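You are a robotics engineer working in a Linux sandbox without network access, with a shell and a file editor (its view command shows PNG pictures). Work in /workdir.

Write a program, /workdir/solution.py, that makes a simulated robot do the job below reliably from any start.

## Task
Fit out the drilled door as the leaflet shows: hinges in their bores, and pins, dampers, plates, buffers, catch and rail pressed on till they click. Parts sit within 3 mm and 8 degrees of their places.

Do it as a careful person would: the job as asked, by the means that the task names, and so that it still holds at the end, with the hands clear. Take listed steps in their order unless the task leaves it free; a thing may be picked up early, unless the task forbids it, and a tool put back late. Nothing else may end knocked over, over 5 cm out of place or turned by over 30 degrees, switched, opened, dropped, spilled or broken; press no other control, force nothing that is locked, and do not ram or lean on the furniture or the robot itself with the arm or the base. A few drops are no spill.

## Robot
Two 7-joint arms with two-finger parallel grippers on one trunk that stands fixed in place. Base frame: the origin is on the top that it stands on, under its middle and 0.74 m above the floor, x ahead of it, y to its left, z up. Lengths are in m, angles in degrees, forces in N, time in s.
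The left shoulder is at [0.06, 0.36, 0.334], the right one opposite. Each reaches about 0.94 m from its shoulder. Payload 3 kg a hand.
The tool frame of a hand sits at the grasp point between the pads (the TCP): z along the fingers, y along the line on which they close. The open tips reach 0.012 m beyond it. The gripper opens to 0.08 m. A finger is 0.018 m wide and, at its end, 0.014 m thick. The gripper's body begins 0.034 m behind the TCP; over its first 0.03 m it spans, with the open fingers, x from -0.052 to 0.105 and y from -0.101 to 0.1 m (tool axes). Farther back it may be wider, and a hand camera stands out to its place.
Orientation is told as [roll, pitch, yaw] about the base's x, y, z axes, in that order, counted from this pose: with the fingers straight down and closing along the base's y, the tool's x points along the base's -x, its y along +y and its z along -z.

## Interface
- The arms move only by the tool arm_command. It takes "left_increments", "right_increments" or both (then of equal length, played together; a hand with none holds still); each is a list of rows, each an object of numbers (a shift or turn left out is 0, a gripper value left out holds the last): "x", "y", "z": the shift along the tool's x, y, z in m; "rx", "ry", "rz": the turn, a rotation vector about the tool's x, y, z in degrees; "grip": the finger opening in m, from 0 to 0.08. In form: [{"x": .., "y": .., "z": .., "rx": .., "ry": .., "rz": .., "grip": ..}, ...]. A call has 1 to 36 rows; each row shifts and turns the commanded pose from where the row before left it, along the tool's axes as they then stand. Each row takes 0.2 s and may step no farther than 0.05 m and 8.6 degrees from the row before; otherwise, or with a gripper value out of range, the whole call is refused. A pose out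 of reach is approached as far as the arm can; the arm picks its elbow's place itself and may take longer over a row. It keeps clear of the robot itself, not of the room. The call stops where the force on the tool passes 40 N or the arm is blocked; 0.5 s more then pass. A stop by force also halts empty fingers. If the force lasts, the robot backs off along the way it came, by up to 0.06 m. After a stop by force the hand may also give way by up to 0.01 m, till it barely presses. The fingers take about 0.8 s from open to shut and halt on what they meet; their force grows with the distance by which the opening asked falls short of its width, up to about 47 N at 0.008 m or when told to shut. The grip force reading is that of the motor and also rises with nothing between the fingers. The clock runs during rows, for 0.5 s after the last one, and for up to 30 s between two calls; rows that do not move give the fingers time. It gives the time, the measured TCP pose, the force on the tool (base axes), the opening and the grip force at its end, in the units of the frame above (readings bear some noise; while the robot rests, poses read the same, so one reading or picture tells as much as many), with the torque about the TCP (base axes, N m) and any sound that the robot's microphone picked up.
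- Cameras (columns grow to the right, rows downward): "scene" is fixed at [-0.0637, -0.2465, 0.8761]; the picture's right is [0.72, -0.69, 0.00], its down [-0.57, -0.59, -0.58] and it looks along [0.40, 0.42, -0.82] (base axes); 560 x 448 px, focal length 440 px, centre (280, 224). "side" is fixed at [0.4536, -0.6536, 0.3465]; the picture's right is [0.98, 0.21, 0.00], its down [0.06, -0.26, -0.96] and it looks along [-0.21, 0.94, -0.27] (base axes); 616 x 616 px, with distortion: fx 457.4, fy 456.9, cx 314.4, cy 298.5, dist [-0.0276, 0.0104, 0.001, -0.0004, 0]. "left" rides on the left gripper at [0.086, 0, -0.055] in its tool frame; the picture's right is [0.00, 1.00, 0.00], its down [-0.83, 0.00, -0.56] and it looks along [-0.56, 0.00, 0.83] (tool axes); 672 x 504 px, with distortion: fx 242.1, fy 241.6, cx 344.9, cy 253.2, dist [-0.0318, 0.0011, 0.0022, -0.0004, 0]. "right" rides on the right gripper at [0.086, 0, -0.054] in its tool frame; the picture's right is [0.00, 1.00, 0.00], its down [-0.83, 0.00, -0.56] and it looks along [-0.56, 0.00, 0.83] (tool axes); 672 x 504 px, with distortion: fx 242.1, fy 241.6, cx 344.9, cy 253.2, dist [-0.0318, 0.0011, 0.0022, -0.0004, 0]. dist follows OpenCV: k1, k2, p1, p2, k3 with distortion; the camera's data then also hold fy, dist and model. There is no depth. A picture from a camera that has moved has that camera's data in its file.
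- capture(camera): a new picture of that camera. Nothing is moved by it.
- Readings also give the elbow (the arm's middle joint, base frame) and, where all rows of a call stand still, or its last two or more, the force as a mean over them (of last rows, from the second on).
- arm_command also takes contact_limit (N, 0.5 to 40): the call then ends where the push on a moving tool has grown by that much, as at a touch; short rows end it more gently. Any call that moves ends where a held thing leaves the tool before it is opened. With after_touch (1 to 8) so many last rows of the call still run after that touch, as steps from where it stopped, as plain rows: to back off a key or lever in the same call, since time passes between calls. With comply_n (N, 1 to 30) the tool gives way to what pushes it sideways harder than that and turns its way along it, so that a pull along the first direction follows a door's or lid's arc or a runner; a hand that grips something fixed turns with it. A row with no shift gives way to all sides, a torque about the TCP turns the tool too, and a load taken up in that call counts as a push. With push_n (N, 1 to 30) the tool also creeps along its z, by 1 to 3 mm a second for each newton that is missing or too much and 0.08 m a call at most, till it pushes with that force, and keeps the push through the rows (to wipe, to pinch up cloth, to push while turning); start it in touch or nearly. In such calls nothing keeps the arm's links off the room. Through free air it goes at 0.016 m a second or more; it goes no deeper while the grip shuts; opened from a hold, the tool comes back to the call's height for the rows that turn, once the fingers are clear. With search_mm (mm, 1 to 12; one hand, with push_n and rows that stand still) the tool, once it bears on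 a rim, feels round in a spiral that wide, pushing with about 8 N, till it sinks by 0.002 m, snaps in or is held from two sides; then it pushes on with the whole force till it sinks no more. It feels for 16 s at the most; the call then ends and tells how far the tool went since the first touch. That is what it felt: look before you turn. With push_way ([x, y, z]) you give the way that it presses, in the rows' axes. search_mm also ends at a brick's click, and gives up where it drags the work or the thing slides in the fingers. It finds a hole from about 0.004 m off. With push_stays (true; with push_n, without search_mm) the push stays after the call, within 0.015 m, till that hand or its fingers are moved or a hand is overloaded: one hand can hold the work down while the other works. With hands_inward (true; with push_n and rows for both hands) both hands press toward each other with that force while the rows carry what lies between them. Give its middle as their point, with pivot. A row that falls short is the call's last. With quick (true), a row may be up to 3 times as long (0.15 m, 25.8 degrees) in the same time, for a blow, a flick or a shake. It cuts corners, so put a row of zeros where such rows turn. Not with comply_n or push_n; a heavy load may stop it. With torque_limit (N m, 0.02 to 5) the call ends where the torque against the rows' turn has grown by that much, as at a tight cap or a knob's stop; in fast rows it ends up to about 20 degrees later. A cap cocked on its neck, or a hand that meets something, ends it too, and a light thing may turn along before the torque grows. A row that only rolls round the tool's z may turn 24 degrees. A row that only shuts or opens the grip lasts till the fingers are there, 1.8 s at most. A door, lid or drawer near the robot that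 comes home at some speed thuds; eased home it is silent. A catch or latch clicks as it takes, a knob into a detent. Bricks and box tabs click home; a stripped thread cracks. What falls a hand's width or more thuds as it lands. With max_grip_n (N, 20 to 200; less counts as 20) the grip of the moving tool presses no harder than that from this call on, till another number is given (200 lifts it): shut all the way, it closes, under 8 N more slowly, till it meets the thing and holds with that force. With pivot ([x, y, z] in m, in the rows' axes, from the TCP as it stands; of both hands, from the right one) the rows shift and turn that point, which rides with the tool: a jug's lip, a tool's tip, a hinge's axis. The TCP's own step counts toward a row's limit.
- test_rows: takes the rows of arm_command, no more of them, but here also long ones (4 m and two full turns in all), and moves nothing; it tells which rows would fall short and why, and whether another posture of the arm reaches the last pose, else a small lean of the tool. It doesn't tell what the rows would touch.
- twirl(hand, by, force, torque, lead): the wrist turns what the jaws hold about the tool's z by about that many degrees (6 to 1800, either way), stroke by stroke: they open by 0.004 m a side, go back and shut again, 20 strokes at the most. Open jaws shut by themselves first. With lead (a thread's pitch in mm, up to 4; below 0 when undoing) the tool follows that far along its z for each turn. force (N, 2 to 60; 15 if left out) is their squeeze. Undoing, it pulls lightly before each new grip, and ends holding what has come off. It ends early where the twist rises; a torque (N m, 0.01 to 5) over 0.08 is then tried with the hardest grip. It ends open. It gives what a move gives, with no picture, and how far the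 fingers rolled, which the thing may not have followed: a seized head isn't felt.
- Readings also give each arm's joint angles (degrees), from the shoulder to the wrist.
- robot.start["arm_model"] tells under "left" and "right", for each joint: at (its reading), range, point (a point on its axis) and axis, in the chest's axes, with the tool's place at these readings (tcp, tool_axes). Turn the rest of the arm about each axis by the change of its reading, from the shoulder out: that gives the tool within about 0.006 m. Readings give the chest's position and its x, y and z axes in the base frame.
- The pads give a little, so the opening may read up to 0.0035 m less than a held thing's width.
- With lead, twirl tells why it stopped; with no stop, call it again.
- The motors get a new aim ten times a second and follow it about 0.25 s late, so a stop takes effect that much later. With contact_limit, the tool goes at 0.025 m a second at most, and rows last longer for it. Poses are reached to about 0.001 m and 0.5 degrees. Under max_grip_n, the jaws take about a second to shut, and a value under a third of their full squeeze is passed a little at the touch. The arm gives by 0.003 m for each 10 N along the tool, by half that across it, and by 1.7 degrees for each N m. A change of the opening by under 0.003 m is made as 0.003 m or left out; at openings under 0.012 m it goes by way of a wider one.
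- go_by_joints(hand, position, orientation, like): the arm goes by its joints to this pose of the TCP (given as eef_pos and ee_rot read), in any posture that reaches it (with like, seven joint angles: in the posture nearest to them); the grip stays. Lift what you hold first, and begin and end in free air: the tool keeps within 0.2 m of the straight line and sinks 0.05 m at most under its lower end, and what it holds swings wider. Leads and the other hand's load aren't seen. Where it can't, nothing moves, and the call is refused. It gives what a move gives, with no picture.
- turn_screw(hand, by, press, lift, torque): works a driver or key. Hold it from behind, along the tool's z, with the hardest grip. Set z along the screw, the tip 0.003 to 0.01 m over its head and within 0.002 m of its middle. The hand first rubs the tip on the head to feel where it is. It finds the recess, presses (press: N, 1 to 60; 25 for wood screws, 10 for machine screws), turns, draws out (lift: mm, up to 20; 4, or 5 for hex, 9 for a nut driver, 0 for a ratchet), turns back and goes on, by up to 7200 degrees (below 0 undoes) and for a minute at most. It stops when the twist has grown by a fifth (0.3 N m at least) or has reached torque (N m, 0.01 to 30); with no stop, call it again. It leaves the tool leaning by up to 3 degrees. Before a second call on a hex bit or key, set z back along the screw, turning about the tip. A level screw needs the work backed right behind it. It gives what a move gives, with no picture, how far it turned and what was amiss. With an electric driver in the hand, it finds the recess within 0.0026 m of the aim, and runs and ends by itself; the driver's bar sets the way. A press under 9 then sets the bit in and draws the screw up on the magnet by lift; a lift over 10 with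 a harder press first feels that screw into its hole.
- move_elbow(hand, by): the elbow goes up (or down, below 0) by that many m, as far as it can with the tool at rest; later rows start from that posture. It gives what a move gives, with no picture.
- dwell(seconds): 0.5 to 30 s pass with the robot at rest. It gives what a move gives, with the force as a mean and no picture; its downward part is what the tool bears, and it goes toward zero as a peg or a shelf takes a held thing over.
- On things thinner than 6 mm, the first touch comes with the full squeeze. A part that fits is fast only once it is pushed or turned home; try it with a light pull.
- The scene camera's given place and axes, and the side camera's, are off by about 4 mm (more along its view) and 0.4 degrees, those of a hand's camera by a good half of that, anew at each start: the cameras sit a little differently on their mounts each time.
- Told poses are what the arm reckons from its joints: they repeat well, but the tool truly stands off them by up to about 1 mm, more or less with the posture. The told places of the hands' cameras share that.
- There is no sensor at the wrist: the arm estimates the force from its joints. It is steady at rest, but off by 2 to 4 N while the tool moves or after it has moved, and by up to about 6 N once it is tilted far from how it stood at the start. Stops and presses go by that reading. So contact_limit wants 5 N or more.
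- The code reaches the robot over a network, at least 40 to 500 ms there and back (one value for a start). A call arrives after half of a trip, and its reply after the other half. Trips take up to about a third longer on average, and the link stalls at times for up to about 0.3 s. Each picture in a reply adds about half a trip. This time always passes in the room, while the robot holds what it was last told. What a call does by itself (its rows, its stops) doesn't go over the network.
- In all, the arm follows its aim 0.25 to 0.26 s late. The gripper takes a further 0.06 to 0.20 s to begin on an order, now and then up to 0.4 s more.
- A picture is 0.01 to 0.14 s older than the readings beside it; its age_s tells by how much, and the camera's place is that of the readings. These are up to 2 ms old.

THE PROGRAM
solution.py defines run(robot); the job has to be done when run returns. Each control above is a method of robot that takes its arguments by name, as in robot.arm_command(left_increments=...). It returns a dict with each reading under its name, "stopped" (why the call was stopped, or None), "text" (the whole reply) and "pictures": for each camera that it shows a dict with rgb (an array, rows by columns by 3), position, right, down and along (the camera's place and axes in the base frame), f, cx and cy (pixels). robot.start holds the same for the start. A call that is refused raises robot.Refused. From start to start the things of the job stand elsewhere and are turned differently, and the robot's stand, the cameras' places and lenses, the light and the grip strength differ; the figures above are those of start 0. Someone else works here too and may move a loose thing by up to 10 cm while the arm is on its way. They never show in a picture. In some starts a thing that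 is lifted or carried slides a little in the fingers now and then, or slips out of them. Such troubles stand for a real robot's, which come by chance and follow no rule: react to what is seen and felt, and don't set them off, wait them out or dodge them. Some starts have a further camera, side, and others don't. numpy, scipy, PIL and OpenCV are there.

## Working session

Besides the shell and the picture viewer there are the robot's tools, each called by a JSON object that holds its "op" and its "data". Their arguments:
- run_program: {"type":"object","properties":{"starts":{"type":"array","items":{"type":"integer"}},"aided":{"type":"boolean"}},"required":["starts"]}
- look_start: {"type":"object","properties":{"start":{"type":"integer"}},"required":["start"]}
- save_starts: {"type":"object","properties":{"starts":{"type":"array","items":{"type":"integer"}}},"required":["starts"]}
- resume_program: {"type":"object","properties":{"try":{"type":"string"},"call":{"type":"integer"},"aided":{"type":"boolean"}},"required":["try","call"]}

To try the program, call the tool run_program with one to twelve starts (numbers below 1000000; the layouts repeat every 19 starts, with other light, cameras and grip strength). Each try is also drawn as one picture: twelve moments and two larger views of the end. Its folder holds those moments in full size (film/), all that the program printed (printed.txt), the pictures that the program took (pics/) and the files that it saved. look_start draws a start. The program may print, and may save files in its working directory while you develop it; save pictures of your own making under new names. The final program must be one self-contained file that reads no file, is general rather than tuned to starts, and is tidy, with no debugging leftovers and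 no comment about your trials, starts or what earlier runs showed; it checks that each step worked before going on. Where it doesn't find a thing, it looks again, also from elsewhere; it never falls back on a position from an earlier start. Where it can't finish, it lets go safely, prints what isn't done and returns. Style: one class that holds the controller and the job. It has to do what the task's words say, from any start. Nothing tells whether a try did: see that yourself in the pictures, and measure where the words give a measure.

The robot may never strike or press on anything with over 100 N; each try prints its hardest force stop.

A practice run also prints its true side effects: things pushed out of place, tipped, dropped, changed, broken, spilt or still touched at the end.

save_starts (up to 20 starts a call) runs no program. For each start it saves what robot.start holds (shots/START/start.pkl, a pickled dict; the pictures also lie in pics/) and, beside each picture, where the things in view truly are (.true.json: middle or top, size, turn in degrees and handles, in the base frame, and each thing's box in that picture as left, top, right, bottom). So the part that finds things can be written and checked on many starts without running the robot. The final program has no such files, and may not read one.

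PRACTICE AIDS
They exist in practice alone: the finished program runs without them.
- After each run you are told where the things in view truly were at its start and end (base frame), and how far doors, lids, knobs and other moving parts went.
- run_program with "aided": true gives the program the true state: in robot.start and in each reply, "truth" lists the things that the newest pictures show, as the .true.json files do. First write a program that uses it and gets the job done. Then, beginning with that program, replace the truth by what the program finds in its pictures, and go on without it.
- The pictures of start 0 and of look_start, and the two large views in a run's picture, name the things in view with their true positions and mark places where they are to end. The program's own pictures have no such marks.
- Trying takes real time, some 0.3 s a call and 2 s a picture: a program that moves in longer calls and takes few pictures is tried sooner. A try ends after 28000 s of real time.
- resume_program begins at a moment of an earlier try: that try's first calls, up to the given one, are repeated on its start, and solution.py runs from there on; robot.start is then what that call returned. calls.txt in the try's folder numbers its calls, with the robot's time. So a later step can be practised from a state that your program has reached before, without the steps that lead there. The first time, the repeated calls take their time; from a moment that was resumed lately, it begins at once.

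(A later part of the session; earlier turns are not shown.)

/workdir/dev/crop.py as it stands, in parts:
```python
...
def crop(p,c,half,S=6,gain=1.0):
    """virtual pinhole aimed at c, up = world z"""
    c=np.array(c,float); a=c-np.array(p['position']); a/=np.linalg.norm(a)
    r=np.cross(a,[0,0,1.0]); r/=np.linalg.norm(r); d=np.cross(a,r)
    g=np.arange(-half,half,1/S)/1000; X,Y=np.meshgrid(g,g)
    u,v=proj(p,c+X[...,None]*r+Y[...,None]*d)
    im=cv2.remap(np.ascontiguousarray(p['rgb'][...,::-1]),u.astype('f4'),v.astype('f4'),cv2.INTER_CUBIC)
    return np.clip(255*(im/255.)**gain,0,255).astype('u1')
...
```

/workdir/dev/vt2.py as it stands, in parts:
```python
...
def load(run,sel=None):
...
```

{"op": "run_program", "data": {"starts": [92,93,103,104,105,106,107,108,109,110,111,112], "aided": true}}

```text
start 92: the program ran to its end; ended at 1775 s after 979 calls; force stops 0; side effects: none; picture: runs/035_start92/film.png
truly, at the start (base frame, m): cup hinge middle [0.528, 0.485, 0.016], turned -74.0 degrees; cup hinge middle [0.325, 0.345, 0.044], turned -90.0 degrees; hinge damper middle [0.402, 0.337, 0.02], turned -108.0 degrees; cross plate middle [0.236, 0.34, 0.021], turned -90.0 degrees; hinge damper middle [0.203, 0.464, 0.02], turned -97.0 degrees; cross plate middle [0.264, 0.449, 0.021], turned 127.0 degrees; locking pin middle [0.195, -0.145, 0.024], turned -90.0 degrees; locking pin middle [0.332, -0.118, 0.015], turned 6.0 degrees; locking pin middle [0.287, -0.145, 0.024], turned -90.0 degrees; locking pin middle [0.196, -0.184, 0.015], turned 36.0 degrees; door buffer middle [0.21, -0.311, 0.007], turned -51.0 degrees; door buffer middle [0.338, -0.28, 0.016], turned 127.0 degrees; catch button middle [0.127,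 -0.249, 0.011], turned 18.0 degrees; glove rail middle [0.31, -0.22, 0.04], turned 0.0 degrees; door leaflet middle [0.577, 0.106, 0.133], turned -92.0 degrees; green kit board middle [0.31, 0.095, 0.013], turned -90.0 degrees
truly, at the end (base frame, m): cup hinge middle [0.38, -0.01, 0.05], turned -90.0 degrees; cup hinge middle [0.381, 0.2, 0.05], turned -91.0 degrees; hinge damper middle [0.383, -0.01, 0.048], turned -90.0 degrees; cross plate middle [0.391, -0.01, 0.071], turned -90.0 degrees; hinge damper middle [0.383, 0.2, 0.048], turned -91.0 degrees; cross plate middle [0.392, 0.2, 0.071], turned -91.0 degrees; locking pin middle [0.374, -0.034, 0.028], turned -164.0 degrees; locking pin middle [0.374, 0.014, 0.028], turned -85.0 degrees; locking pin middle [0.373, 0.176, 0.028], turned -16.0 degrees; locking pin middle [0.373, 0.224, 0.028], turned -37.0 degrees; door buffer middle [0.202, -0.06, 0.028], turned 58.0 degrees; door buffer middle [0.202, 0.25, 0.028], turned -150.0 degrees; catch button middle [0.204, 0.095, 0.026], turned -57.0 degrees; glove rail middle [0.267, 0.095, 0.042], turned -90.0 degrees; chopstick middle [0.176, -0.67, 0.002], turned -90.0 degrees; chopstick middle [0.16, -0.67, 0.002], turned -90.0 degrees
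Trying again: no place to look from
Trying again: no place to look from
Trying again: no place to look from
Trying again: no place to look from
Trying again: no pin within reach
Trying again: the plate has been moved
Trying again: the plate is not where it was
Trying again: the plate has slipped away
The door is fitted out.

start 93: the program ran to its end; ended at 4019 s after 1839 calls; force stops 1, the hardest at 41 N; side effects: none; picture: runs/035_start93/film.png
truly, at the start (base frame, m): cup hinge middle [0.52, 0.372, 0.035], turned -180.0 degrees; cup hinge middle [0.347, 0.378, 0.044], turned 91.0 degrees; hinge damper middle [0.298, 0.519, 0.011], turned -164.0 degrees; cross plate middle [0.236, 0.34, 0.021], turned -90.0 degrees; hinge damper middle [0.219, 0.501, 0.011], turned -151.0 degrees; cross plate middle [0.147, 0.486, 0.01], turned 32.0 degrees; locking pin middle [0.345, -0.109, 0.015], turned 117.0 degrees; locking pin middle [0.206, -0.178, 0.015], turned 38.0 degrees; locking pin middle [0.242, -0.18, 0.015], turned 105.0 degrees; locking pin middle [0.131, -0.189, 0.006], turned 32.0 degrees; door buffer middle [0.346, -0.314, 0.007], turned 165.0 degrees; door buffer middle [0.297, -0.318, 0.007], turned 31.0 degrees; catch button middle [0.231, -0.291, 0.011], turned -132.0 degrees; glove rail middle [0.31, -0.22, 0.04], turned 0.0 degrees; door leaflet middle [0.565, 0.095, 0.133], turned -90.0 degrees; drilled door middle [0.29, 0.095, 0.018], turned -90.0 degrees
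truly, at the end (base frame, m): cup hinge middle [0.379, -0.01, 0.05], turned -90.0 degrees; cup hinge middle [0.379, 0.2, 0.05], turned -90.0 degrees; hinge damper middle [0.381, 0.2, 0.048], turned -90.0 degrees; cross plate middle [0.39, 0.2, 0.071], turned -91.0 degrees; hinge damper middle [0.382, -0.01, 0.048], turned -90.0 degrees; cross plate middle [0.391, -0.01, 0.071], turned 90.0 degrees; locking pin middle [0.372, -0.034, 0.028], turned 86.0 degrees; locking pin middle [0.372, 0.176, 0.028], turned 101.0 degrees; locking pin middle [0.372, 0.014, 0.028], turned -103.0 degrees; locking pin middle [0.372, 0.224, 0.028], turned 17.0 degrees; door buffer middle [0.346, -0.314, 0.007], turned 165.0 degrees; door buffer middle [0.297, -0.318, 0.007], turned 31.0 degrees; catch button middle [0.231, -0.291, 0.011], turned -132.0 degrees; glove rail middle [0.31, -0.22, 0.04], turned 0.0 degrees; chopstick middle [0.176, -0.67, 0.002], turned -90.0 degrees; chopstick middle [0.16, -0.67, 0.002], turned -90.0 degrees
Trying again: no free way for the left arm
Trying again: the damper has been moved
Trying again: the damper is not where it was
Trying again: the plate has slipped away
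Trying again: the plate does not click
Trying again: the plate is not where it was
Trying again: no plate within reach
Trying again: no plate within reach
Trying again: no plate within reach
Trying again: no plate within reach
Trying again: no plate within reach
Trying again: no plate within reach
Trying again: no plate within reach
Trying again: no plate within reach
Trying again: no plate within reach
Trying again: no plate within reach
Trying again: no plate within reach
Trying again: no plate within reach
Trying again: no plate within reach
Trying again: no plate within reach
Trying again: no plate within reach
Trying again: no plate within reach
Trying again: no plate within reach
Trying again: no plate within reach
Trying again: no plate within reach
Trying again: no plate within reach
Trying again: no plate within reach
Trying again: no plate within reach
Trying again: no plate within reach
Trying again: no plate within reach
Trying again: no plate within reach
Trying again: no plate within reach
Trying again: no plate within reach
Stopped: the plate cannot be brought home
Not fitted: plate, buffer, buffer, catch, rail

start 103: the program ran to its end; ended at 1688 s after 940 calls; force stops 0; side effects: none; picture: runs/035_start103/film.png
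truly, at the start (base frame, m): cup hinge middle [0.383, 0.437, 0.044], turned 33.0 degrees; cup hinge middle [0.325, 0.345, 0.044], turned -90.0 degrees; hinge damper middle [0.434, 0.265, 0.02], turned -25.0 degrees; cross plate middle [0.236, 0.34, 0.021], turned -90.0 degrees; hinge damper middle [0.258, 0.534, 0.011], turned 84.0 degrees; cross plate middle [0.21, 0.454, 0.021], turned -123.0 degrees; locking pin middle [0.164, -0.19, 0.015], turned 173.0 degrees; locking pin middle [0.348, -0.187, 0.015], turned -72.0 degrees; locking pin middle [0.234, -0.181, 0.015], turned 34.0 degrees; locking pin middle [0.325, -0.117, 0.015], turned -174.0 degrees; door buffer middle [0.432, -0.007, 0.016], turned -20.0 degrees; door buffer middle [0.275, -0.277, 0.016], turned -159.0 degrees; catch button middle [0.351, -0.307, 0.011], turned 56.0 degrees; glove rail middle [0.31, -0.22, 0.04], turned 0.0 degrees; door leaflet middle [0.587, 0.091, 0.133], turned -90.0 degrees; drilled door middle [0.29, 0.095, 0.018], turned -90.0 degrees
truly, at the end (base frame, m): cup hinge middle [0.378, 0.2, 0.05], turned -90.0 degrees; cup hinge middle [0.378, -0.01, 0.05], turned -90.0 degrees; hinge damper middle [0.38, -0.01, 0.048], turned -91.0 degrees; cross plate middle [0.389, -0.01, 0.071], turned -92.0 degrees; hinge damper middle [0.381, 0.2, 0.048], turned -90.0 degrees; cross plate middle [0.389, 0.2, 0.071], turned -90.0 degrees; locking pin middle [0.372, 0.224, 0.028], turned -61.0 degrees; locking pin middle [0.371, 0.014, 0.028], turned -85.0 degrees; locking pin middle [0.372, 0.176, 0.028], turned -57.0 degrees; locking pin middle [0.371, -0.034, 0.028], turned -149.0 degrees; door buffer middle [0.2, -0.059, 0.028], turned 117.0 degrees; door buffer middle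 [0.2, 0.251, 0.028], turned 93.0 degrees; catch button middle [0.202, 0.096, 0.026], turned -110.0 degrees; glove rail middle [0.265, 0.096, 0.042], turned -90.0 degrees; chopstick middle [0.176, -0.67, 0.002], turned -90.0 degrees; chopstick middle [0.16, -0.67, 0.002], turned -90.0 degrees
Trying again: the pin has slipped away
Trying again: the pin is not where it was
The door is fitted out.

start 104: the program ran to its end; ended at 1492 s after 808 calls; force stops 0; side effects: none; picture: runs/035_start104/film.png
truly, at the start (base frame, m): cup hinge middle [0.198, 0.598, 0.038], turned 166.0 degrees; cup hinge middle [0.34, 0.444, 0.044], turned -86.0 degrees; hinge damper middle [0.454, 0.473, 0.02], turned 126.0 degrees; cross plate middle [0.236, 0.44, 0.021], turned -90.0 degrees; hinge damper middle [0.434, 0.527, 0.02], turned -47.0 degrees; cross plate middle [0.353, 0.669, 0.012], turned 48.0 degrees; locking pin middle [0.235, -0.088, 0.015], turned 143.0 degrees; locking pin middle [0.241, -0.045, 0.024], turned -90.0 degrees; locking pin middle [0.338, -0.004, 0.015], turned 50.0 degrees; locking pin middle [0.345, -0.079, 0.015], turned 99.0 degrees; door buffer middle [0.29, -0.234, 0.007], turned 167.0 degrees; door buffer middle [0.142, -0.133, 0.007], turned 113.0 degrees; catch button middle [0.42, -0.165, 0.02], turned 161.0 degrees; glove rail middle [0.31, -0.12, 0.04], turned 0.0 degrees; door leaflet middle [0.565, 0.195, 0.133], turned -90.0 degrees; green kit board middle [0.31, 0.195, 0.013], turned -90.0 degrees
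truly, at the end (base frame, m): cup hinge middle [0.378, 0.09, 0.05], turned -91.0 degrees; cup hinge middle [0.378, 0.3, 0.05], turned -90.0 degrees; hinge damper middle [0.381, 0.09, 0.048], turned -91.0 degrees; cross plate middle [0.389, 0.3, 0.071], turned -88.0 degrees; hinge damper middle [0.381, 0.3, 0.048], turned -90.0 degrees; cross plate middle [0.389, 0.09, 0.071], turned -91.0 degrees; locking pin middle [0.372, 0.114, 0.028], turned -71.0 degrees; locking pin middle [0.372, 0.066, 0.028], turned -58.0 degrees; locking pin middle [0.372, 0.324, 0.028], turned -88.0 degrees; locking pin middle [0.372, 0.276, 0.028], turned 56.0 degrees; door buffer middle [0.2, 0.041, 0.028], turned -166.0 degrees; door buffer middle [0.2, 0.351, 0.028], turned -142.0 degrees; catch button middle [0.202, 0.196, 0.026], turned 104.0 degrees; glove rail middle [0.265, 0.196, 0.042], turned -90.0 degrees; chopstick middle [0.176, -0.57, 0.002], turned -90.0 degrees; chopstick middle [0.16, -0.57, 0.002], turned -90.0 degrees
Trying again: no place to look from
Trying again: no free way for the left arm
Trying again: no place to look from
Trying again: no free way for the left arm
The door is fitted out.

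start 105: the program ran to its end; ended at 2207 s after 1038 calls; force stops 0; side effects: none; picture: runs/035_start105/film.png
truly, at the start (base frame, m): cup hinge middle [0.375, 0.514, 0.035], turned 60.0 degrees; cup hinge middle [0.325, 0.345, 0.044], turned -90.0 degrees; hinge damper middle [0.2, 0.422, 0.02], turned 31.0 degrees; cross plate middle [0.236, 0.34, 0.021], turned -90.0 degrees; hinge damper middle [0.101, 0.506, 0.011], turned 104.0 degrees; cross plate middle [0.4, 0.365, 0.021], turned -127.0 degrees; locking pin middle [0.177, -0.173, 0.015], turned -9.0 degrees; locking pin middle [0.351, -0.118, 0.015], turned -67.0 degrees; locking pin middle [0.208, -0.174, 0.015], turned -51.0 degrees; locking pin middle [0.324, -0.168, 0.015], turned -9.0 degrees; door buffer middle [0.453, -0.17, 0.016], turned -166.0 degrees; door buffer middle [0.504, -0.207, 0.007], turned 158.0 degrees; catch button middle [0.439, -0.093, 0.02], turned 108.0 degrees; glove rail middle [0.31, -0.22, 0.04], turned 0.0 degrees; door leaflet middle [0.572, 0.11, 0.133], turned -92.0 degrees; green kit board middle [0.31, 0.095, 0.013], turned -90.0 degrees
truly, at the end (base frame, m): cup hinge middle [0.38, -0.01, 0.05], turned -90.0 degrees; cup hinge middle [0.38, 0.2, 0.05], turned -90.0 degrees; hinge damper middle [0.382, 0.2, 0.048], turned -91.0 degrees; cross plate middle [0.391, 0.2, 0.071], turned -90.0 degrees; hinge damper middle [0.382, -0.01, 0.048], turned -90.0 degrees; cross plate middle [0.391, -0.01, 0.071], turned -90.0 degrees; locking pin middle [0.373, 0.224, 0.028], turned -74.0 degrees; locking pin middle [0.373, 0.014, 0.028], turned -116.0 degrees; locking pin middle [0.373, 0.176, 0.028], turned 154.0 degrees; locking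 pin middle [0.373, -0.034, 0.028], turned 60.0 degrees; door buffer middle [0.202, -0.06, 0.028], turned 25.0 degrees; door buffer middle [0.201, 0.25, 0.028], turned 163.0 degrees; catch button middle [0.204, 0.095, 0.026], turned -149.0 degrees; glove rail middle [0.267, 0.095, 0.042], turned -90.0 degrees; chopstick middle [0.176, -0.67, 0.002], turned -90.0 degrees; chopstick middle [0.16, -0.67, 0.002], turned -90.0 degrees
Trying again: the hinge has slipped away
Trying again: no hinge within reach
Trying again: no hinge within reach
Trying again: the pin has slipped away
Trying again: the pin has been moved
The door is fitted out.

start 106: the program ran to its end; ended at 1501 s after 849 calls; force stops 0; side effects: none; picture: runs/035_start106/film.png
truly, at the start (base frame, m): cup hinge middle [0.39, 0.564, 0.044], turned -12.0 degrees; cup hinge middle [0.325, 0.445, 0.044], turned -90.0 degrees; hinge damper middle [0.325, 0.598, 0.011], turned 173.0 degrees; cross plate middle [0.222, 0.482, 0.021], turned 107.0 degrees; hinge damper middle [0.127, 0.534, 0.011], turned -100.0 degrees; cross plate middle [0.229, 0.573, 0.021], turned 50.0 degrees; locking pin middle [0.195, -0.045, 0.024], turned -90.0 degrees; locking pin middle [0.164, -0.088, 0.015], turned 64.0 degrees; locking pin middle [0.287, -0.045, 0.024], turned -90.0 degrees; locking pin middle [0.271, -0.088, 0.015], turned 65.0 degrees; door buffer middle [0.271, -0.165, 0.016], turned 172.0 degrees; door buffer middle [0.449, -0.075, 0.016], turned 85.0 degrees; catch button middle [0.156, -0.178, 0.02], turned -30.0 degrees; glove rail middle [0.31, -0.12, 0.04], turned 0.0 degrees; door leaflet middle [0.565, 0.195, 0.133], turned -90.0 degrees; drilled door middle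 [0.29, 0.195, 0.018], turned -90.0 degrees
truly, at the end (base frame, m): cup hinge middle [0.378, 0.09, 0.05], turned -90.0 degrees; cup hinge middle [0.378, 0.3, 0.05], turned -90.0 degrees; hinge damper middle [0.38, 0.09, 0.048], turned -91.0 degrees; cross plate middle [0.389, 0.3, 0.071], turned -89.0 degrees; hinge damper middle [0.381, 0.3, 0.048], turned -90.0 degrees; cross plate middle [0.389, 0.09, 0.071], turned -90.0 degrees; locking pin middle [0.371, 0.066, 0.028], turned -150.0 degrees; locking pin middle [0.371, 0.114, 0.028], turned -79.0 degrees; locking pin middle [0.372, 0.324, 0.028], turned -42.0 degrees; locking pin middle [0.372, 0.276, 0.028], turned 76.0 degrees; door buffer middle [0.2, 0.35, 0.028], turned -180.0 degrees; door buffer middle [0.2, 0.04, 0.028], turned 77.0 degrees; catch button middle [0.202, 0.195, 0.026], turned -120.0 degrees; glove rail middle [0.265, 0.195, 0.042], turned -90.0 degrees; chopstick middle [0.176, -0.57, 0.002], turned -90.0 degrees; chopstick middle [0.16, -0.57, 0.002], turned -90.0 degrees
Trying again: no place to look from
Trying again: no catch within reach
The door is fitted out.

start 107: the program ran to its end; ended at 1797 s after 966 calls; force stops 0; side effects: none; picture: runs/035_start107/film.png
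truly, at the start (base frame, m): cup hinge middle [0.322, 0.498, 0.038], turned 146.0 degrees; cup hinge middle [0.322, 0.373, 0.044], turned -5.0 degrees; hinge damper middle [0.495, 0.428, 0.011], turned 93.0 degrees; cross plate middle [0.236, 0.34, 0.021], turned -90.0 degrees; hinge damper middle [0.487, 0.513, 0.011], turned -8.0 degrees; cross plate middle [0.409, 0.365, 0.021], turned 23.0 degrees; locking pin middle [0.235, -0.19, 0.015], turned 120.0 degrees; locking pin middle [0.159, -0.173, 0.015], turned 21.0 degrees; locking pin middle [0.309, -0.179, 0.015], turned 25.0 degrees; locking pin middle [0.201, -0.175, 0.015], turned 36.0 degrees; door buffer middle [0.158, -0.269, 0.016], turned 58.0 degrees; door buffer middle [0.481, -0.221, 0.01], turned 34.0 degrees; catch button middle [0.478, -0.176, 0.011], turned -46.0 degrees; glove rail middle [0.31, -0.22, 0.04], turned 0.0 degrees; door leaflet middle [0.576, 0.093, 0.133], turned -89.0 degrees
truly, at the end (base frame, m): cup hinge middle [0.378, -0.01, 0.05], turned -90.0 degrees; cup hinge middle [0.379, 0.2, 0.05], turned -91.0 degrees; hinge damper middle [0.381, -0.01, 0.048], turned -90.0 degrees; cross plate middle [0.39, 0.2, 0.071], turned -91.0 degrees; hinge damper middle [0.381, 0.2, 0.048], turned -92.0 degrees; cross plate middle [0.389, -0.01, 0.071], turned -90.0 degrees; locking pin middle [0.372, 0.014, 0.028], turned -103.0 degrees; locking pin middle [0.372, 0.176, 0.028], turned 71.0 degrees; locking pin middle [0.372, 0.224, 0.028], turned -108.0 degrees; locking pin middle [0.371, -0.034, 0.028], turned 87.0 degrees; door buffer middle [0.2, -0.059, 0.028], turned 83.0 degrees; door buffer middle [0.201, 0.251, 0.028], turned 148.0 degrees; catch button middle [0.202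, 0.096, 0.026], turned 60.0 degrees; glove rail middle [0.265, 0.095, 0.042], turned -91.0 degrees; chopstick middle [0.176, -0.67, 0.002], turned -90.0 degrees; chopstick middle [0.16, -0.67, 0.002], turned -90.0 degrees
Trying again: the rail has slipped away
Trying again: the rail is not where it was
Trying again: no rail within reach
The door is fitted out.

start 108: the program ran to its end; ended at 1482 s after 856 calls; force stops 0; side effects: none; picture: runs/035_start108/film.png
truly, at the start (base frame, m): cup hinge middle [0.188, 0.564, 0.044], turned -162.0 degrees; cup hinge middle [0.325, 0.445, 0.044], turned -90.0 degrees; hinge damper middle [0.366, 0.508, 0.02], turned -76.0 degrees; cross plate middle [0.236, 0.44, 0.021], turned -90.0 degrees; hinge damper middle [0.473, 0.504, 0.017], turned -104.0 degrees; cross plate middle [0.485, 0.618, 0.012], turned 167.0 degrees; locking pin middle [0.348, -0.018, 0.015], turned -82.0 degrees; locking pin middle [0.063, 0.068, 0.006], turned -69.0 degrees; locking pin middle [0.287, -0.045, 0.024], turned -90.0 degrees; locking pin middle [0.349, -0.078, 0.015], turned 154.0 degrees; door buffer middle [0.441, 0.114, 0.016], turned 131.0 degrees; door buffer middle [0.405, -0.084, 0.016], turned 82.0 degrees; catch button middle [0.148, -0.143, 0.011], turned 52.0 degrees; glove rail middle [0.31, -0.12, 0.04], turned 0.0 degrees; door leaflet middle [0.565, 0.195, 0.133], turned -90.0 degrees; drilled door middle [0.29, 0.195, 0.018], turned -90.0 degrees
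truly, at the end (base frame, m): cup hinge middle [0.38, 0.091, 0.05], turned -89.0 degrees; cup hinge middle [0.378, 0.3, 0.05], turned -89.0 degrees; hinge damper middle [0.381, 0.3, 0.048], turned -90.0 degrees; cross plate middle [0.389, 0.3, 0.071], turned -89.0 degrees; hinge damper middle [0.382, 0.091, 0.048], turned -89.0 degrees; cross plate middle [0.391, 0.091, 0.071], turned -91.0 degrees; locking pin middle [0.373, 0.067, 0.028], turned 18.0 degrees; locking pin middle [0.372, 0.325, 0.028], turned -140.0 degrees; locking pin middle [0.372, 0.277, 0.028], turned 105.0 degrees; locking pin middle [0.373, 0.115, 0.028], turned -103.0 degrees; door buffer middle [0.2, 0.35, 0.028], turned 167.0 degrees; door buffer middle [0.202, 0.04, 0.028], turned 101.0 degrees; catch button middle [0.203, 0.195, 0.026], turned -7.0 degrees; glove rail middle [0.266, 0.195, 0.042], turned -90.0 degrees; chopstick middle [0.176, -0.57, 0.002], turned -90.0 degrees; chopstick middle [0.16, -0.57, 0.002], turned -90.0 degrees
Trying again: no free way for the left arm
Trying again: no place to look from
The door is fitted out.

start 109: the program ran to its end; ended at 1923 s after 1046 calls; force stops 0; side effects: none; picture: runs/035_start109/film.png
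truly, at the start (base frame, m): cup hinge middle [0.298, 0.512, 0.016], turned 60.0 degrees; cup hinge middle [0.34, 0.35, 0.044], turned -116.0 degrees; hinge damper middle [0.287, 0.423, 0.02], turned 66.0 degrees; cross plate middle [0.236, 0.34, 0.021], turned -90.0 degrees; hinge damper middle [0.274, 0.487, 0.016], turned -157.0 degrees; cross plate middle [0.461, 0.378, 0.021], turned -87.0 degrees; locking pin middle [0.273, -0.174, 0.015], turned -9.0 degrees; locking pin middle [0.302, -0.174, 0.015], turned 150.0 degrees; locking pin middle [0.24, -0.184, 0.015], turned 126.0 degrees; locking pin middle [0.33, -0.17, 0.015], turned 93.0 degrees; door buffer middle [0.443, -0.118, 0.016], turned -154.0 degrees; door buffer middle [0.343, -0.262, 0.016], turned -171.0 degrees; catch button middle [0.2, -0.281, 0.02], turned 34.0 degrees; glove rail middle [0.31, -0.22, 0.04], turned 0.0 degrees; door leaflet middle [0.573, 0.072, 0.133], turned -88.0 degrees; drilled door middle [0.29, 0.095, 0.018], turned -90.0 degrees
truly, at the end (base frame, m): cup hinge middle [0.379, -0.01, 0.05], turned -90.0 degrees; cup hinge middle [0.379, 0.201, 0.05], turned -90.0 degrees; hinge damper middle [0.381, 0.201, 0.048], turned -90.0 degrees; cross plate middle [0.389, 0.201, 0.071], turned -91.0 degrees; hinge damper middle [0.381, -0.01, 0.048], turned -89.0 degrees; cross plate middle [0.389, -0.01, 0.071], turned -90.0 degrees; locking pin middle [0.372, 0.177, 0.028], turned 8.0 degrees; locking pin middle [0.372, 0.015, 0.028], turned 96.0 degrees; locking pin middle [0.372, 0.225, 0.028], turned -116.0 degrees; locking pin middle [0.372, -0.033, 0.028], turned -177.0 degrees; door buffer middle [0.201, 0.251, 0.028], turned 125.0 degrees; door buffer middle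 [0.201, -0.059, 0.028], turned -173.0 degrees; catch button middle [0.203, 0.096, 0.026], turned -84.0 degrees; glove rail middle [0.266, 0.096, 0.042], turned -90.0 degrees; chopstick middle [0.176, -0.67, 0.002], turned -90.0 degrees; chopstick middle [0.16, -0.67, 0.002], turned -90.0 degrees
Trying again: the pin has slipped away
Trying again: the pin has slipped away
Trying again: the pin has slipped away
Trying again: no place to look from
Trying again: no plate within reach
The door is fitted out.

start 110: the program ran to its end; ended at 1749 s after 986 calls; force stops 2, the hardest at 43 N; side effects: none; picture: runs/035_start110/film.png
truly, at the start (base frame, m): cup hinge middle [0.385, 0.535, 0.035], turned -35.0 degrees; cup hinge middle [0.325, 0.345, 0.044], turned -90.0 degrees; hinge damper middle [0.149, 0.449, 0.018], turned -48.0 degrees; cross plate middle [0.222, 0.383, 0.021], turned 121.0 degrees; hinge damper middle [0.505, 0.361, 0.011], turned 107.0 degrees; cross plate middle [0.245, 0.476, 0.021], turned -137.0 degrees; locking pin middle [0.224, -0.172, 0.015], turned 127.0 degrees; locking pin middle [0.292, -0.174, 0.015], turned 170.0 degrees; locking pin middle [0.287, -0.145, 0.024], turned -90.0 degrees; locking pin middle [0.343, -0.19, 0.015], turned 101.0 degrees; door buffer middle [0.508, -0.152, 0.007], turned 42.0 degrees; door buffer middle [0.425, -0.042, 0.016], turned 124.0 degrees; catch button middle [0.261, -0.278, 0.02], turned -55.0 degrees; glove rail middle [0.31, -0.22, 0.04], turned 0.0 degrees; door leaflet middle [0.583, 0.097, 0.133], turned -90.0 degrees; green kit board middle [0.31, 0.095, 0.013], turned -90.0 degrees
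truly, at the end (base frame, m): cup hinge middle [0.38, -0.009, 0.05], turned -90.0 degrees; cup hinge middle [0.379, 0.201, 0.05], turned -90.0 degrees; hinge damper middle [0.382, -0.009, 0.048], turned -90.0 degrees; cross plate middle [0.39, -0.009, 0.071], turned -90.0 degrees; hinge damper middle [0.382, 0.201, 0.048], turned -91.0 degrees; cross plate middle [0.39, 0.201, 0.071], turned -90.0 degrees; locking pin middle [0.373, 0.177, 0.028], turned 116.0 degrees; locking pin middle [0.373, -0.033, 0.028], turned -14.0 degrees; locking pin middle [0.373, 0.015, 0.028], turned 3.0 degrees; door buffer middle [0.201, -0.058, 0.028], turned -10.0 degrees; door buffer middle [0.202, 0.252, 0.028], turned 118.0 degrees; catch button middle [0.203, 0.097, 0.026], turned 171.0 degrees; glove rail middle [0.266, 0.096, 0.042], turned -90.0 degrees; chopstick middle [0.176, -0.67, 0.002], turned -90.0 degrees; chopstick middle [0.16, -0.67, 0.002], turned -90.0 degrees; spoon middle [0.12, -0.669, 0.003], turned -90.0 degrees
Trying again: the pin does not click
Trying again: the pin does not click
Trying again: no free way for the right arm
Trying again: no catch within reach
The door is fitted out.

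start 111: the program ran to its end; ended at 1416 s after 857 calls; force stops 0; side effects: none; picture: runs/035_start111/film.png
truly, at the start (base frame, m): cup hinge middle [0.528, 0.485, 0.016], turned -74.0 degrees; cup hinge middle [0.325, 0.345, 0.044], turned -90.0 degrees; hinge damper middle [0.402, 0.337, 0.02], turned -108.0 degrees; cross plate middle [0.236, 0.34, 0.021], turned -90.0 degrees; hinge damper middle [0.203, 0.464, 0.02], turned -97.0 degrees; cross plate middle [0.264, 0.449, 0.021], turned 127.0 degrees; locking pin middle [0.195, -0.145, 0.024], turned -90.0 degrees; locking pin middle [0.332, -0.118, 0.015], turned 6.0 degrees; locking pin middle [0.287, -0.145, 0.024], turned -90.0 degrees; locking pin middle [0.196, -0.184, 0.015], turned 36.0 degrees; door buffer middle [0.21, -0.311, 0.007], turned -51.0 degrees; door buffer middle [0.338, -0.28, 0.016], turned 127.0 degrees; catch button middle [0.127, -0.249, 0.011], turned 18.0 degrees; glove rail middle [0.31, -0.22, 0.04], turned 0.0 degrees; door leaflet middle [0.577, 0.106, 0.133], turned -92.0 degrees; drilled door middle [0.29, 0.095, 0.018], turned -90.0 degrees
truly, at the end (base frame, m): cup hinge middle [0.379, -0.011, 0.05], turned -91.0 degrees; cup hinge middle [0.38, 0.199, 0.05], turned -91.0 degrees; hinge damper middle [0.382, 0.199, 0.048], turned -91.0 degrees; cross plate middle [0.39, 0.199, 0.071], turned -90.0 degrees; hinge damper middle [0.381, -0.011, 0.048], turned -91.0 degrees; cross plate middle [0.39, -0.011, 0.071], turned -90.0 degrees; locking pin middle [0.372, -0.034, 0.028], turned -47.0 degrees; locking pin middle [0.373, 0.224, 0.028], turned -85.0 degrees; locking pin middle [0.373, 0.176, 0.028], turned -1.0 degrees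; locking pin middle [0.372, 0.014, 0.029], turned -89.0 degrees; door buffer middle [0.201, 0.25, 0.028], turned 76.0 degrees; door buffer middle [0.2, -0.06, 0.028], turned -140.0 degrees; catch button middle [0.203, 0.095, 0.026], turned -117.0 degrees; glove rail middle [0.266, 0.095, 0.042], turned -90.0 degrees; chopstick middle [0.176, -0.67, 0.002], turned -90.0 degrees; chopstick middle [0.16, -0.67, 0.002], turned -90.0 degrees
Trying again: no free way for the left arm
Trying again: no free way for the left arm
Trying again: no free way for the left arm
The door is fitted out.

start 112: the program ran to its end; ended at 3770 s after 1849 calls; force stops 1, the hardest at 42 N; side effects: none; picture: runs/035_start112/film.png
truly, at the start (base frame, m): cup hinge middle [0.52, 0.372, 0.035], turned -180.0 degrees; cup hinge middle [0.347, 0.378, 0.044], turned 91.0 degrees; hinge damper middle [0.298, 0.519, 0.011], turned -164.0 degrees; cross plate middle [0.236, 0.34, 0.021], turned -90.0 degrees; hinge damper middle [0.219, 0.501, 0.011], turned -151.0 degrees; cross plate middle [0.147, 0.486, 0.01], turned 32.0 degrees; locking pin middle [0.345, -0.109, 0.015], turned 117.0 degrees; locking pin middle [0.206, -0.178, 0.015], turned 38.0 degrees; locking pin middle [0.242, -0.18, 0.015], turned 105.0 degrees; locking pin middle [0.131, -0.189, 0.006], turned 32.0 degrees; door buffer middle [0.346, -0.314, 0.007], turned 165.0 degrees; door buffer middle [0.297, -0.318, 0.007], turned 31.0 degrees; catch button middle [0.231, -0.291, 0.011], turned -132.0 degrees; glove rail middle [0.31, -0.22, 0.04], turned 0.0 degrees; door leaflet middle [0.565, 0.095, 0.133], turned -90.0 degrees
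truly, at the end (base frame, m): cup hinge middle [0.38, -0.012, 0.05], turned -90.0 degrees; cup hinge middle [0.379, 0.198, 0.05], turned -90.0 degrees; cross plate middle [0.39, 0.199, 0.071], turned -90.0 degrees; hinge damper middle [0.382, -0.012, 0.048], turned -91.0 degrees; cross plate middle [0.391, -0.012, 0.071], turned 90.0 degrees; locking pin middle [0.373, 0.222, 0.028], turned -122.0 degrees; locking pin middle [0.372, -0.036, 0.029], turned 52.0 degrees; locking pin middle [0.372, 0.012, 0.028], turned -64.0 degrees; locking pin middle [0.372, 0.174, 0.028], turned -144.0 degrees; door buffer middle [0.346, -0.314, 0.007], turned 165.0 degrees; door buffer middle [0.297, -0.318, 0.007], turned 31.0 degrees; catch button middle [0.231, -0.291, 0.011], turned -132.0 degrees; glove rail middle [0.31, -0.22, 0.04], turned 0.0 degrees; chopstick middle [0.176, -0.67, 0.002], turned -90.0 degrees; chopstick middle [0.16, -0.67, 0.002], turned -90.0 degrees; spoon middle [0.12, -0.669, 0.003], turned -90.0 degrees
Trying again: the plate does not click
Trying again: the plate is not where it was
Trying again: no plate within reach
Trying again: no plate within reach
Trying again: no plate within reach
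Trying again: no plate within reach
Trying again: no plate within reach
Trying again: no plate within reach
Trying again: no plate within reach
Trying again: no plate within reach
Trying again: no plate within reach
Trying again: no plate within reach
Trying again: no plate within reach
Trying again: no plate within reach
Trying again: no plate within reach
Trying again: no plate within reach
Trying again: no plate within reach
Trying again: no plate within reach
Trying again: no plate within reach
Trying again: no plate within reach
Trying again: no plate within reach
Trying again: no plate within reach
Trying again: no plate within reach
Trying again: no plate within reach
Trying again: no plate within reach
Trying again: no plate within reach
Trying again: no plate within reach
Trying again: no plate within reach
Trying again: the plate is not where it was
Stopped: the plate cannot be brought home
Not fitted: plate, buffer, buffer, catch, rail
```

```bash
cd /workdir/dev; for r in 035_start93 035_start112 032_start93; do echo == $r; awk '/^#[0-9]/{n=$1} /PRESSED plate/{p=1} p&&/inspect|TRUTH plate|SETBACK|PRESSED|view.*(review|inspect)|found plate|plans/{print n,$0; if(++k>15) exit}' ../runs/$r/log.txt | sed 's/  */ /g' | cut -c1-170; done
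```

```text
== 035_start93
#778 PRESSED plate 0.55 0 False
#782 view 156 press/review/examine/close_views
#785 view 157 press/review/examine/close_views
#787 view 158 press/review/examine/close_views
#787 inspect plate plate 16.77 -1.0 [388.2 -9.8 71. ]
#787 SETBACK the plate does not click
#789 view 159 fetch/inspect/examine/close_views
#791 view 160 fetch/inspect/examine/close_views
#794 view 161 fetch/inspect/examine/close_views
#794 inspect plate plate 23.78 1.0 [388. -9.6 71.2]
#794 SETBACK the plate is not where it was
#839 SETBACK no plate within reach
#880 SETBACK no plate within reach
#915 SETBACK no plate within reach
#950 SETBACK no plate within reach
#991 SETBACK no plate within reach
== 035_start112
#792 PRESSED plate 1.29 0 False
#797 view 145 press/review/examine/close_views
#799 view 146 press/review/examine/close_views
#801 view 147 press/review/examine/close_views
#801 inspect plate plate 25.55 1.0 [387.7 -13.1 71.2]
#801 SETBACK the plate does not click
#803 view 148 fetch/inspect/examine/close_views
#805 view 149 fetch/inspect/examine/close_views
#807 view 150 fetch/inspect/examine/close_views
#807 inspect plate plate 14.69 -1.0 [388. -11.2 70.7]
#807 SETBACK the plate is not where it was
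#858 SETBACK no plate within reach
#898 SETBACK no plate within reach
#940 SETBACK no plate within reach
#978 SETBACK no plate within reach
#1020 SETBACK no plate within reach
== 032_start93
#816 PRESSED plate 0.13 0 False
#818 view 150 press/review/examine/close_views
#820 view 151 press/review/examine/close_views
#822 view 152 press/review/examine/close_views
#822 inspect plate plate 81.55 1.0 [388.9 -8.9 71.2]
#822 SETBACK the plate does not click
#824 view 153 fetch/inspect/examine/close_views
#826 view 154 fetch/inspect/examine/close_views
#828 view 155 fetch/inspect/examine/close_views
#828 inspect plate plate 105.81 1.0 [389.3 -9. 71.2]
#828 TRUTH plate [389. -9. 71.] yaw 90.0 tilt 179 mine-true [ 0.3 -0. 0.2] my tilt 180 yaw -90
#828 plans plate [('l', 'M', 27.9), ('l', 'P', 14.4), ('l', 'P', 15.5), ('l', 'P', 13.4), ('l', 'P', 14.9), ('l', 'P', 14.7), ('r', 'M', 27.9), ('r', 'P', 14.5), ('r', 'P
#866 TRUTH plate [390. -9. 112.] yaw -90.0 tilt 1 mine-true [-0.6 0.7 -0.4] my tilt 3 yaw -90
#868 TRUTH plate [388. -10. 111.] yaw -89.0 tilt 1 mine-true [-0.5 0. -0.3] my tilt 0 yaw -90
#875 TRUTH plate [390. -9. 71.] yaw -90.0 tilt 1 mine-true [-1.5 0.2 0.6] my tilt 0 yaw -90
#879 view 164 fetch/inspect/examine/close_views
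```

```bash
cd /workdir/dev; sed -n 1,150p src/c_vis.py
```

```text
from b_things import *


# ---------------------------------------------------------------- seeing

def make_view(picture, correction, screens):
    axes = np.transpose([picture[key] for key in ("right", "down", "along")])
    told = shift(1000 * np.array(picture["position"])) @ turn(turn_vector(axes))
    rgb = picture["rgb"].astype(np.float32)
    smooth = cv2.GaussianBlur(np.log(rgb + 25), (0, 0), 0.9)
    du, dv = (cv2.Sobel(smooth, -1, *order, scale=1 / 8) for order in ((1, 0), (0, 1)))
    tensor = np.dstack([(du * du - dv * dv).mean(2), (2 * du * dv).mean(2)])
    white = np.median(rgb[-50:], axis=(0, 1))
    red, green, blue = np.moveaxis(cv2.GaussianBlur(rgb, (0, 0), 0.7) * (white.mean() / white) + 8, 2, 0)
    hue, tinge = np.log(red / blue), np.log(green * green / red / blue)
    tints = np.dstack([np.minimum((80 - green) / 20, (0.3 - tinge) / 0.15) - np.maximum(abs(hue) - 0.3, 0) * 5,
                       (hue - 0.55) / 0.35, np.minimum(-hue - 0.35, np.log(blue / green)) / 0.25]).clip(0, 1)
    return Record(told=told, pose=told @ correction, rgb=rgb, tensor=tensor, tints=tints, screens=screens,
                  noise=np.sqrt(np.median(norm(tensor, axis=2))), distortion=picture.get("dist", np.zeros(5)),
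                  focus=np.array([picture["f"], picture.get("fy", picture["f"])]),
                  centre=np.array([picture["cx"], picture["cy"]]))


def project(view, points):
    local = (points - view.pose[:3, 3]) @ view.pose[:3, :3]
    x, y = np.moveaxis(np.clip(local[..., :2] / np.maximum(local[..., 2:], 1e-3), -2, 2), -1, 0)
    k1, k2, p1, p2, k3 = view.distortion
    r = x * x + y * y
    gain = 1 + r * (k1 + r * (k2 + r * k3))
    return np.stack([x * gain + 2 * p1 * x * y + p2 * (r + 2 * x * x),
                     y * gain + 2 * p2 * x * y + p1 * (r + 2 * y * y)], -1) * view.focus + view.centre


def sample(image, pixels):
    return cv2.remap(image, pixels.astype(np.float32), None, cv2.INTER_LINEAR)


def in_sight(view, points, screens):
    pixels = project(view, points)
    inside = ((pixels > 6) & (pixels < np.array(view.rgb.shape[1::-1]) - 7)).all(-1)
    eye, screens = view.pose[:3, 3], np.concatenate([view.screens, np.reshape(screens, (-1, 4, 4))])
    if inside.any():
        middle = points[inside].mean(0)
        spread, way = norm(points[inside] - middle, axis=1).max(), eye - middle
        along = np.clip((screens[:, :3, 3] - middle) @ way / (way @ way), 0, 1)[:, None]
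        near = norm(screens[:, :3, 3] - middle - along * way, axis=1) < spread + norm(screens[:, 3, :3], axis=1)
        inside[inside] = ~blocked(points[inside], eye, screens[near])
    return inside


def outline(form, poses, view, screens, every=1):
    """The edge samples of a shape at several poses, and which of them the view shows."""
    eyes = put(inv(poses), view.pose[None, :3, 3])
    edges = [np.broadcast_to(form.edges, (len(poses),) + form.edges.shape)]
    for solid in form.turned:
        x, y, _ = np.moveaxis((eyes - solid[:3, 3]) @ solid[:3, :3], 2, 0)
        flank = line(*np.outer([-1, 1], solid[:3, 2] * solid[3, 2]) + solid[:3, 3], form.step)
        for side in (1, -1):
            angle = np.arctan2(y, x) + side * np.arccos(np.minimum(1, solid[3, 0] / np.hypot(x, y)))
            offset = solid[3, 0] * np.stack([np.cos(angle), np.sin(angle)], 2) @ solid[:3, :2].T
            edges.append(flank + np.pad(offset, ((0, 0), (0, 0), (0, 4))))
    edges = np.concatenate(edges, 1)[:, ::every]
    own = edges[..., :3].reshape(-1, 3)
    shown = ~blocked(own, np.repeat(eyes[:, 0], edges.shape[1], 0), form.solids).reshape(edges.shape[:2])
    points, ways = put(poses, edges[..., :3]), edges[..., 3:6] @ poses[:, :3, :3].transpose(0, 2, 1)
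    shown[shown] = in_sight(view, points[shown], screens)
    pixels = project(view, points)
    normals = unit((project(view, points + ways / 2) - pixels)[..., ::-1] * [1, -1])
    lengths = every * edges[..., 6] * norm(np.cross(ways, unit(view.pose[:3, 3] - points)), axis=2)
    return points, pixels, normals, lengths * shown


def nearest_edges(view, pixels, normals, sigma):
    """For each sample, the offset in pixels of the likeliest picture edge, and the trust in it."""
    steps = np.arange(-2.5 * sigma - 1, 2.5 * sigma + 1.01, 0.5)
    tensor = sample(view.tensor, pixels[:, None] + steps[:, None] * normals[:, None])
    energy = norm(tensor, axis=2) + 1e-12
    u, v = normals.T[..., None]
    aligned = np.maximum((tensor[..., 0] * (u * u - v * v) + tensor[..., 1] * 2 * u * v) / energy, 0)[:, 1:-1]
    before, peak, after = np.sqrt([energy[:, :-2], energy[:, 1:-1], energy[:, 2:]])
    offset = steps[1:-1] + np.clip((before - after) / np.minimum(before - 2 * peak + after, -1e-9) / 4, -0.5, 0.5)
    trust = ((peak >= before) & (peak > after)) * aligned ** 2 * np.exp(-(offset / sigma) ** 2 / 2) / (
        1 + (3 * view.noise / peak) ** 2)
    best = np.arange(len(pixels)), trust.argmax(1)
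    return offset[best], trust[best]


def fit(form, pose, views, screens, slack=(20, 20, 20, 30, 30, 30), sigmas=(3, 2, 1.5, 1.2, 1, 0.8, 0.8),
        frame=None, calibrate=False):
    """Moves a shape onto the edges in the views.

    Slack is how far it is expected to shift and turn: in the base's axes about its middle, or in
    the given frame. With calibrate, the mounting of the camera is corrected too.
    Gives the pose, and the matched and the visible edge length.
    """
    stiffness = 1 / np.square(tuple(slack) + ((4, 4, 6, 0.6, 0.6, 0.6) if calibrate else (1e-4,) * 6))
    total, axes = np.zeros(12), np.eye(3) if frame is None else frame[:3, :3]
    for sigma in sigmas:
        pivot = put(pose, form.middle) if frame is None else frame[:3, 3]
        matrix, pull, matched, visible = np.diag(stiffness), -stiffness * total, 0, 0
        for view in views:
            edges = outline(form, pose[None], view, screens)
            points, pixels, normals, lengths = (part[edges[3] > 0] for part in edges)
            if len(points):
                offset, trust = nearest_edges(view, pixels, normals, sigma)
                slope = 10 * ((project(view, points + np.eye(3)[:, None] / 10) - pixels) * normals).sum(2).T
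                rows = np.c_[slope @ axes, np.radians(np.cross(points - pivot, slope)) @ axes,
                             -slope @ view.pose[:3, :3],
                             -np.radians(np.cross(points - view.pose[:3, 3], slope)) @ view.pose[:3, :3]]
                matrix += rows.T @ (rows * trust[:, None])
                pull += rows.T @ (trust * offset)
                matched, visible = matched + trust @ lengths, visible + lengths.sum()
        change = np.linalg.solve(matrix, pull)
        total += change
        pose = shift(pivot + axes @ change[:3]) @ turn(axes @ change[3:6]) @ shift(-pivot) @ pose
        for view in views if calibrate else ():
            view.pose = view.pose @ shift(change[6:9]) @ turn(change[9:])
    return pose, matched, visible


def colouring(form, poses, view, screens, nudges=np.zeros((1, 2))):
    """How well the tints in the view agree with the shape's spots, for each pose and each nudge in pixels."""
    score = np.zeros((len(poses), len(nudges)))
    for point, facing, tint in form.spots:
        points = put(poses, [point])[:, 0]
        faces = (poses[:, :3, :3] @ facing * unit(view.pose[:3, 3] - points)).sum(1) >= 0.25 * norm(facing)
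        seen = sample(view.tints, project(view, points)[:, None] + nudges)[..., tint]
        score += (faces & in_sight(view, points, screens))[:, None] * 24 * (seen - 0.65)
    return score


def sharpness(view, point):
    """The view's pixels per mm at a point."""
    return view.focus[0] / norm(view.pose[:3, 3] - point)


def sweep(form, poses, shifts, views, screens, tolerance):
    """A coarse score for each of the poses, moved by each of the small shifts."""
    middle, scores = put(poses, [form.middle]).mean((0, 1)), 0
    for view in views:
        _, pixels, normals, lengths = outline(form, poses, view, screens, every=1 + len(form.edges) // 130)
        nudges = project(view, middle + shifts) - project(view, middle)
        energy = norm(view.tensor, axis=2) + 1e-12
        strength = energy / (energy + (5 * view.noise) ** 2)
        angle = np.arctan2(view.tensor[..., 1], view.tensor[..., 0])
        size = 2 * int(tolerance * sharpness(view, middle) / 2 + 0.5) + 1
        maps = np.array([cv2.blur(cv2.dilate(strength * np.maximum(np.cos(angle - k * np.pi / 4), 0) ** 2,
                                             np.ones((size, size))), (size, size)) for k in range(8)], np.float32)
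        way = np.round(np.arctan2(normals[..., 1], normals[..., 0]) * 8 / np.pi).astype(int) % 8
        i, j = np.nonzero(lengths)
```

```bash
cd /workdir/dev; python3 - <<'E'
import pickle,numpy as np
from PIL import Image
ims=[]
for r,ks in (('035_start93',(156,157,158,159,160,161)),('035_start112',(145,146,147,148,149,150)),('032_start93',(150,151,152,153,154,155))):
  for k in ks:
    d=pickle.load(open('/workdir/runs/%s/v%03d.pkl'%(r,k),'rb')); p=d['pic']
    P=np.array([.389,-.01,.068])
    v=P-np.array(p['position']); z=v@p['along']; u=p['cx']+p['f']*(v@p['right'])/z; w=p['cy']+p['f']*(v@p['down'])/z
    ims.append(Image.fromarray(p['rgb']).crop((int(u-60),int(w-60),int(u+60),int(w+60))).resize((200,200),Image.BICUBIC))
M=Image.new('RGB',(1200,600))
for i,m in enumerate(ims): M.paste(m,(i%6*200,i//6*200))
M.save('/tmp/a.png')
E
```

```text
(no output)
```

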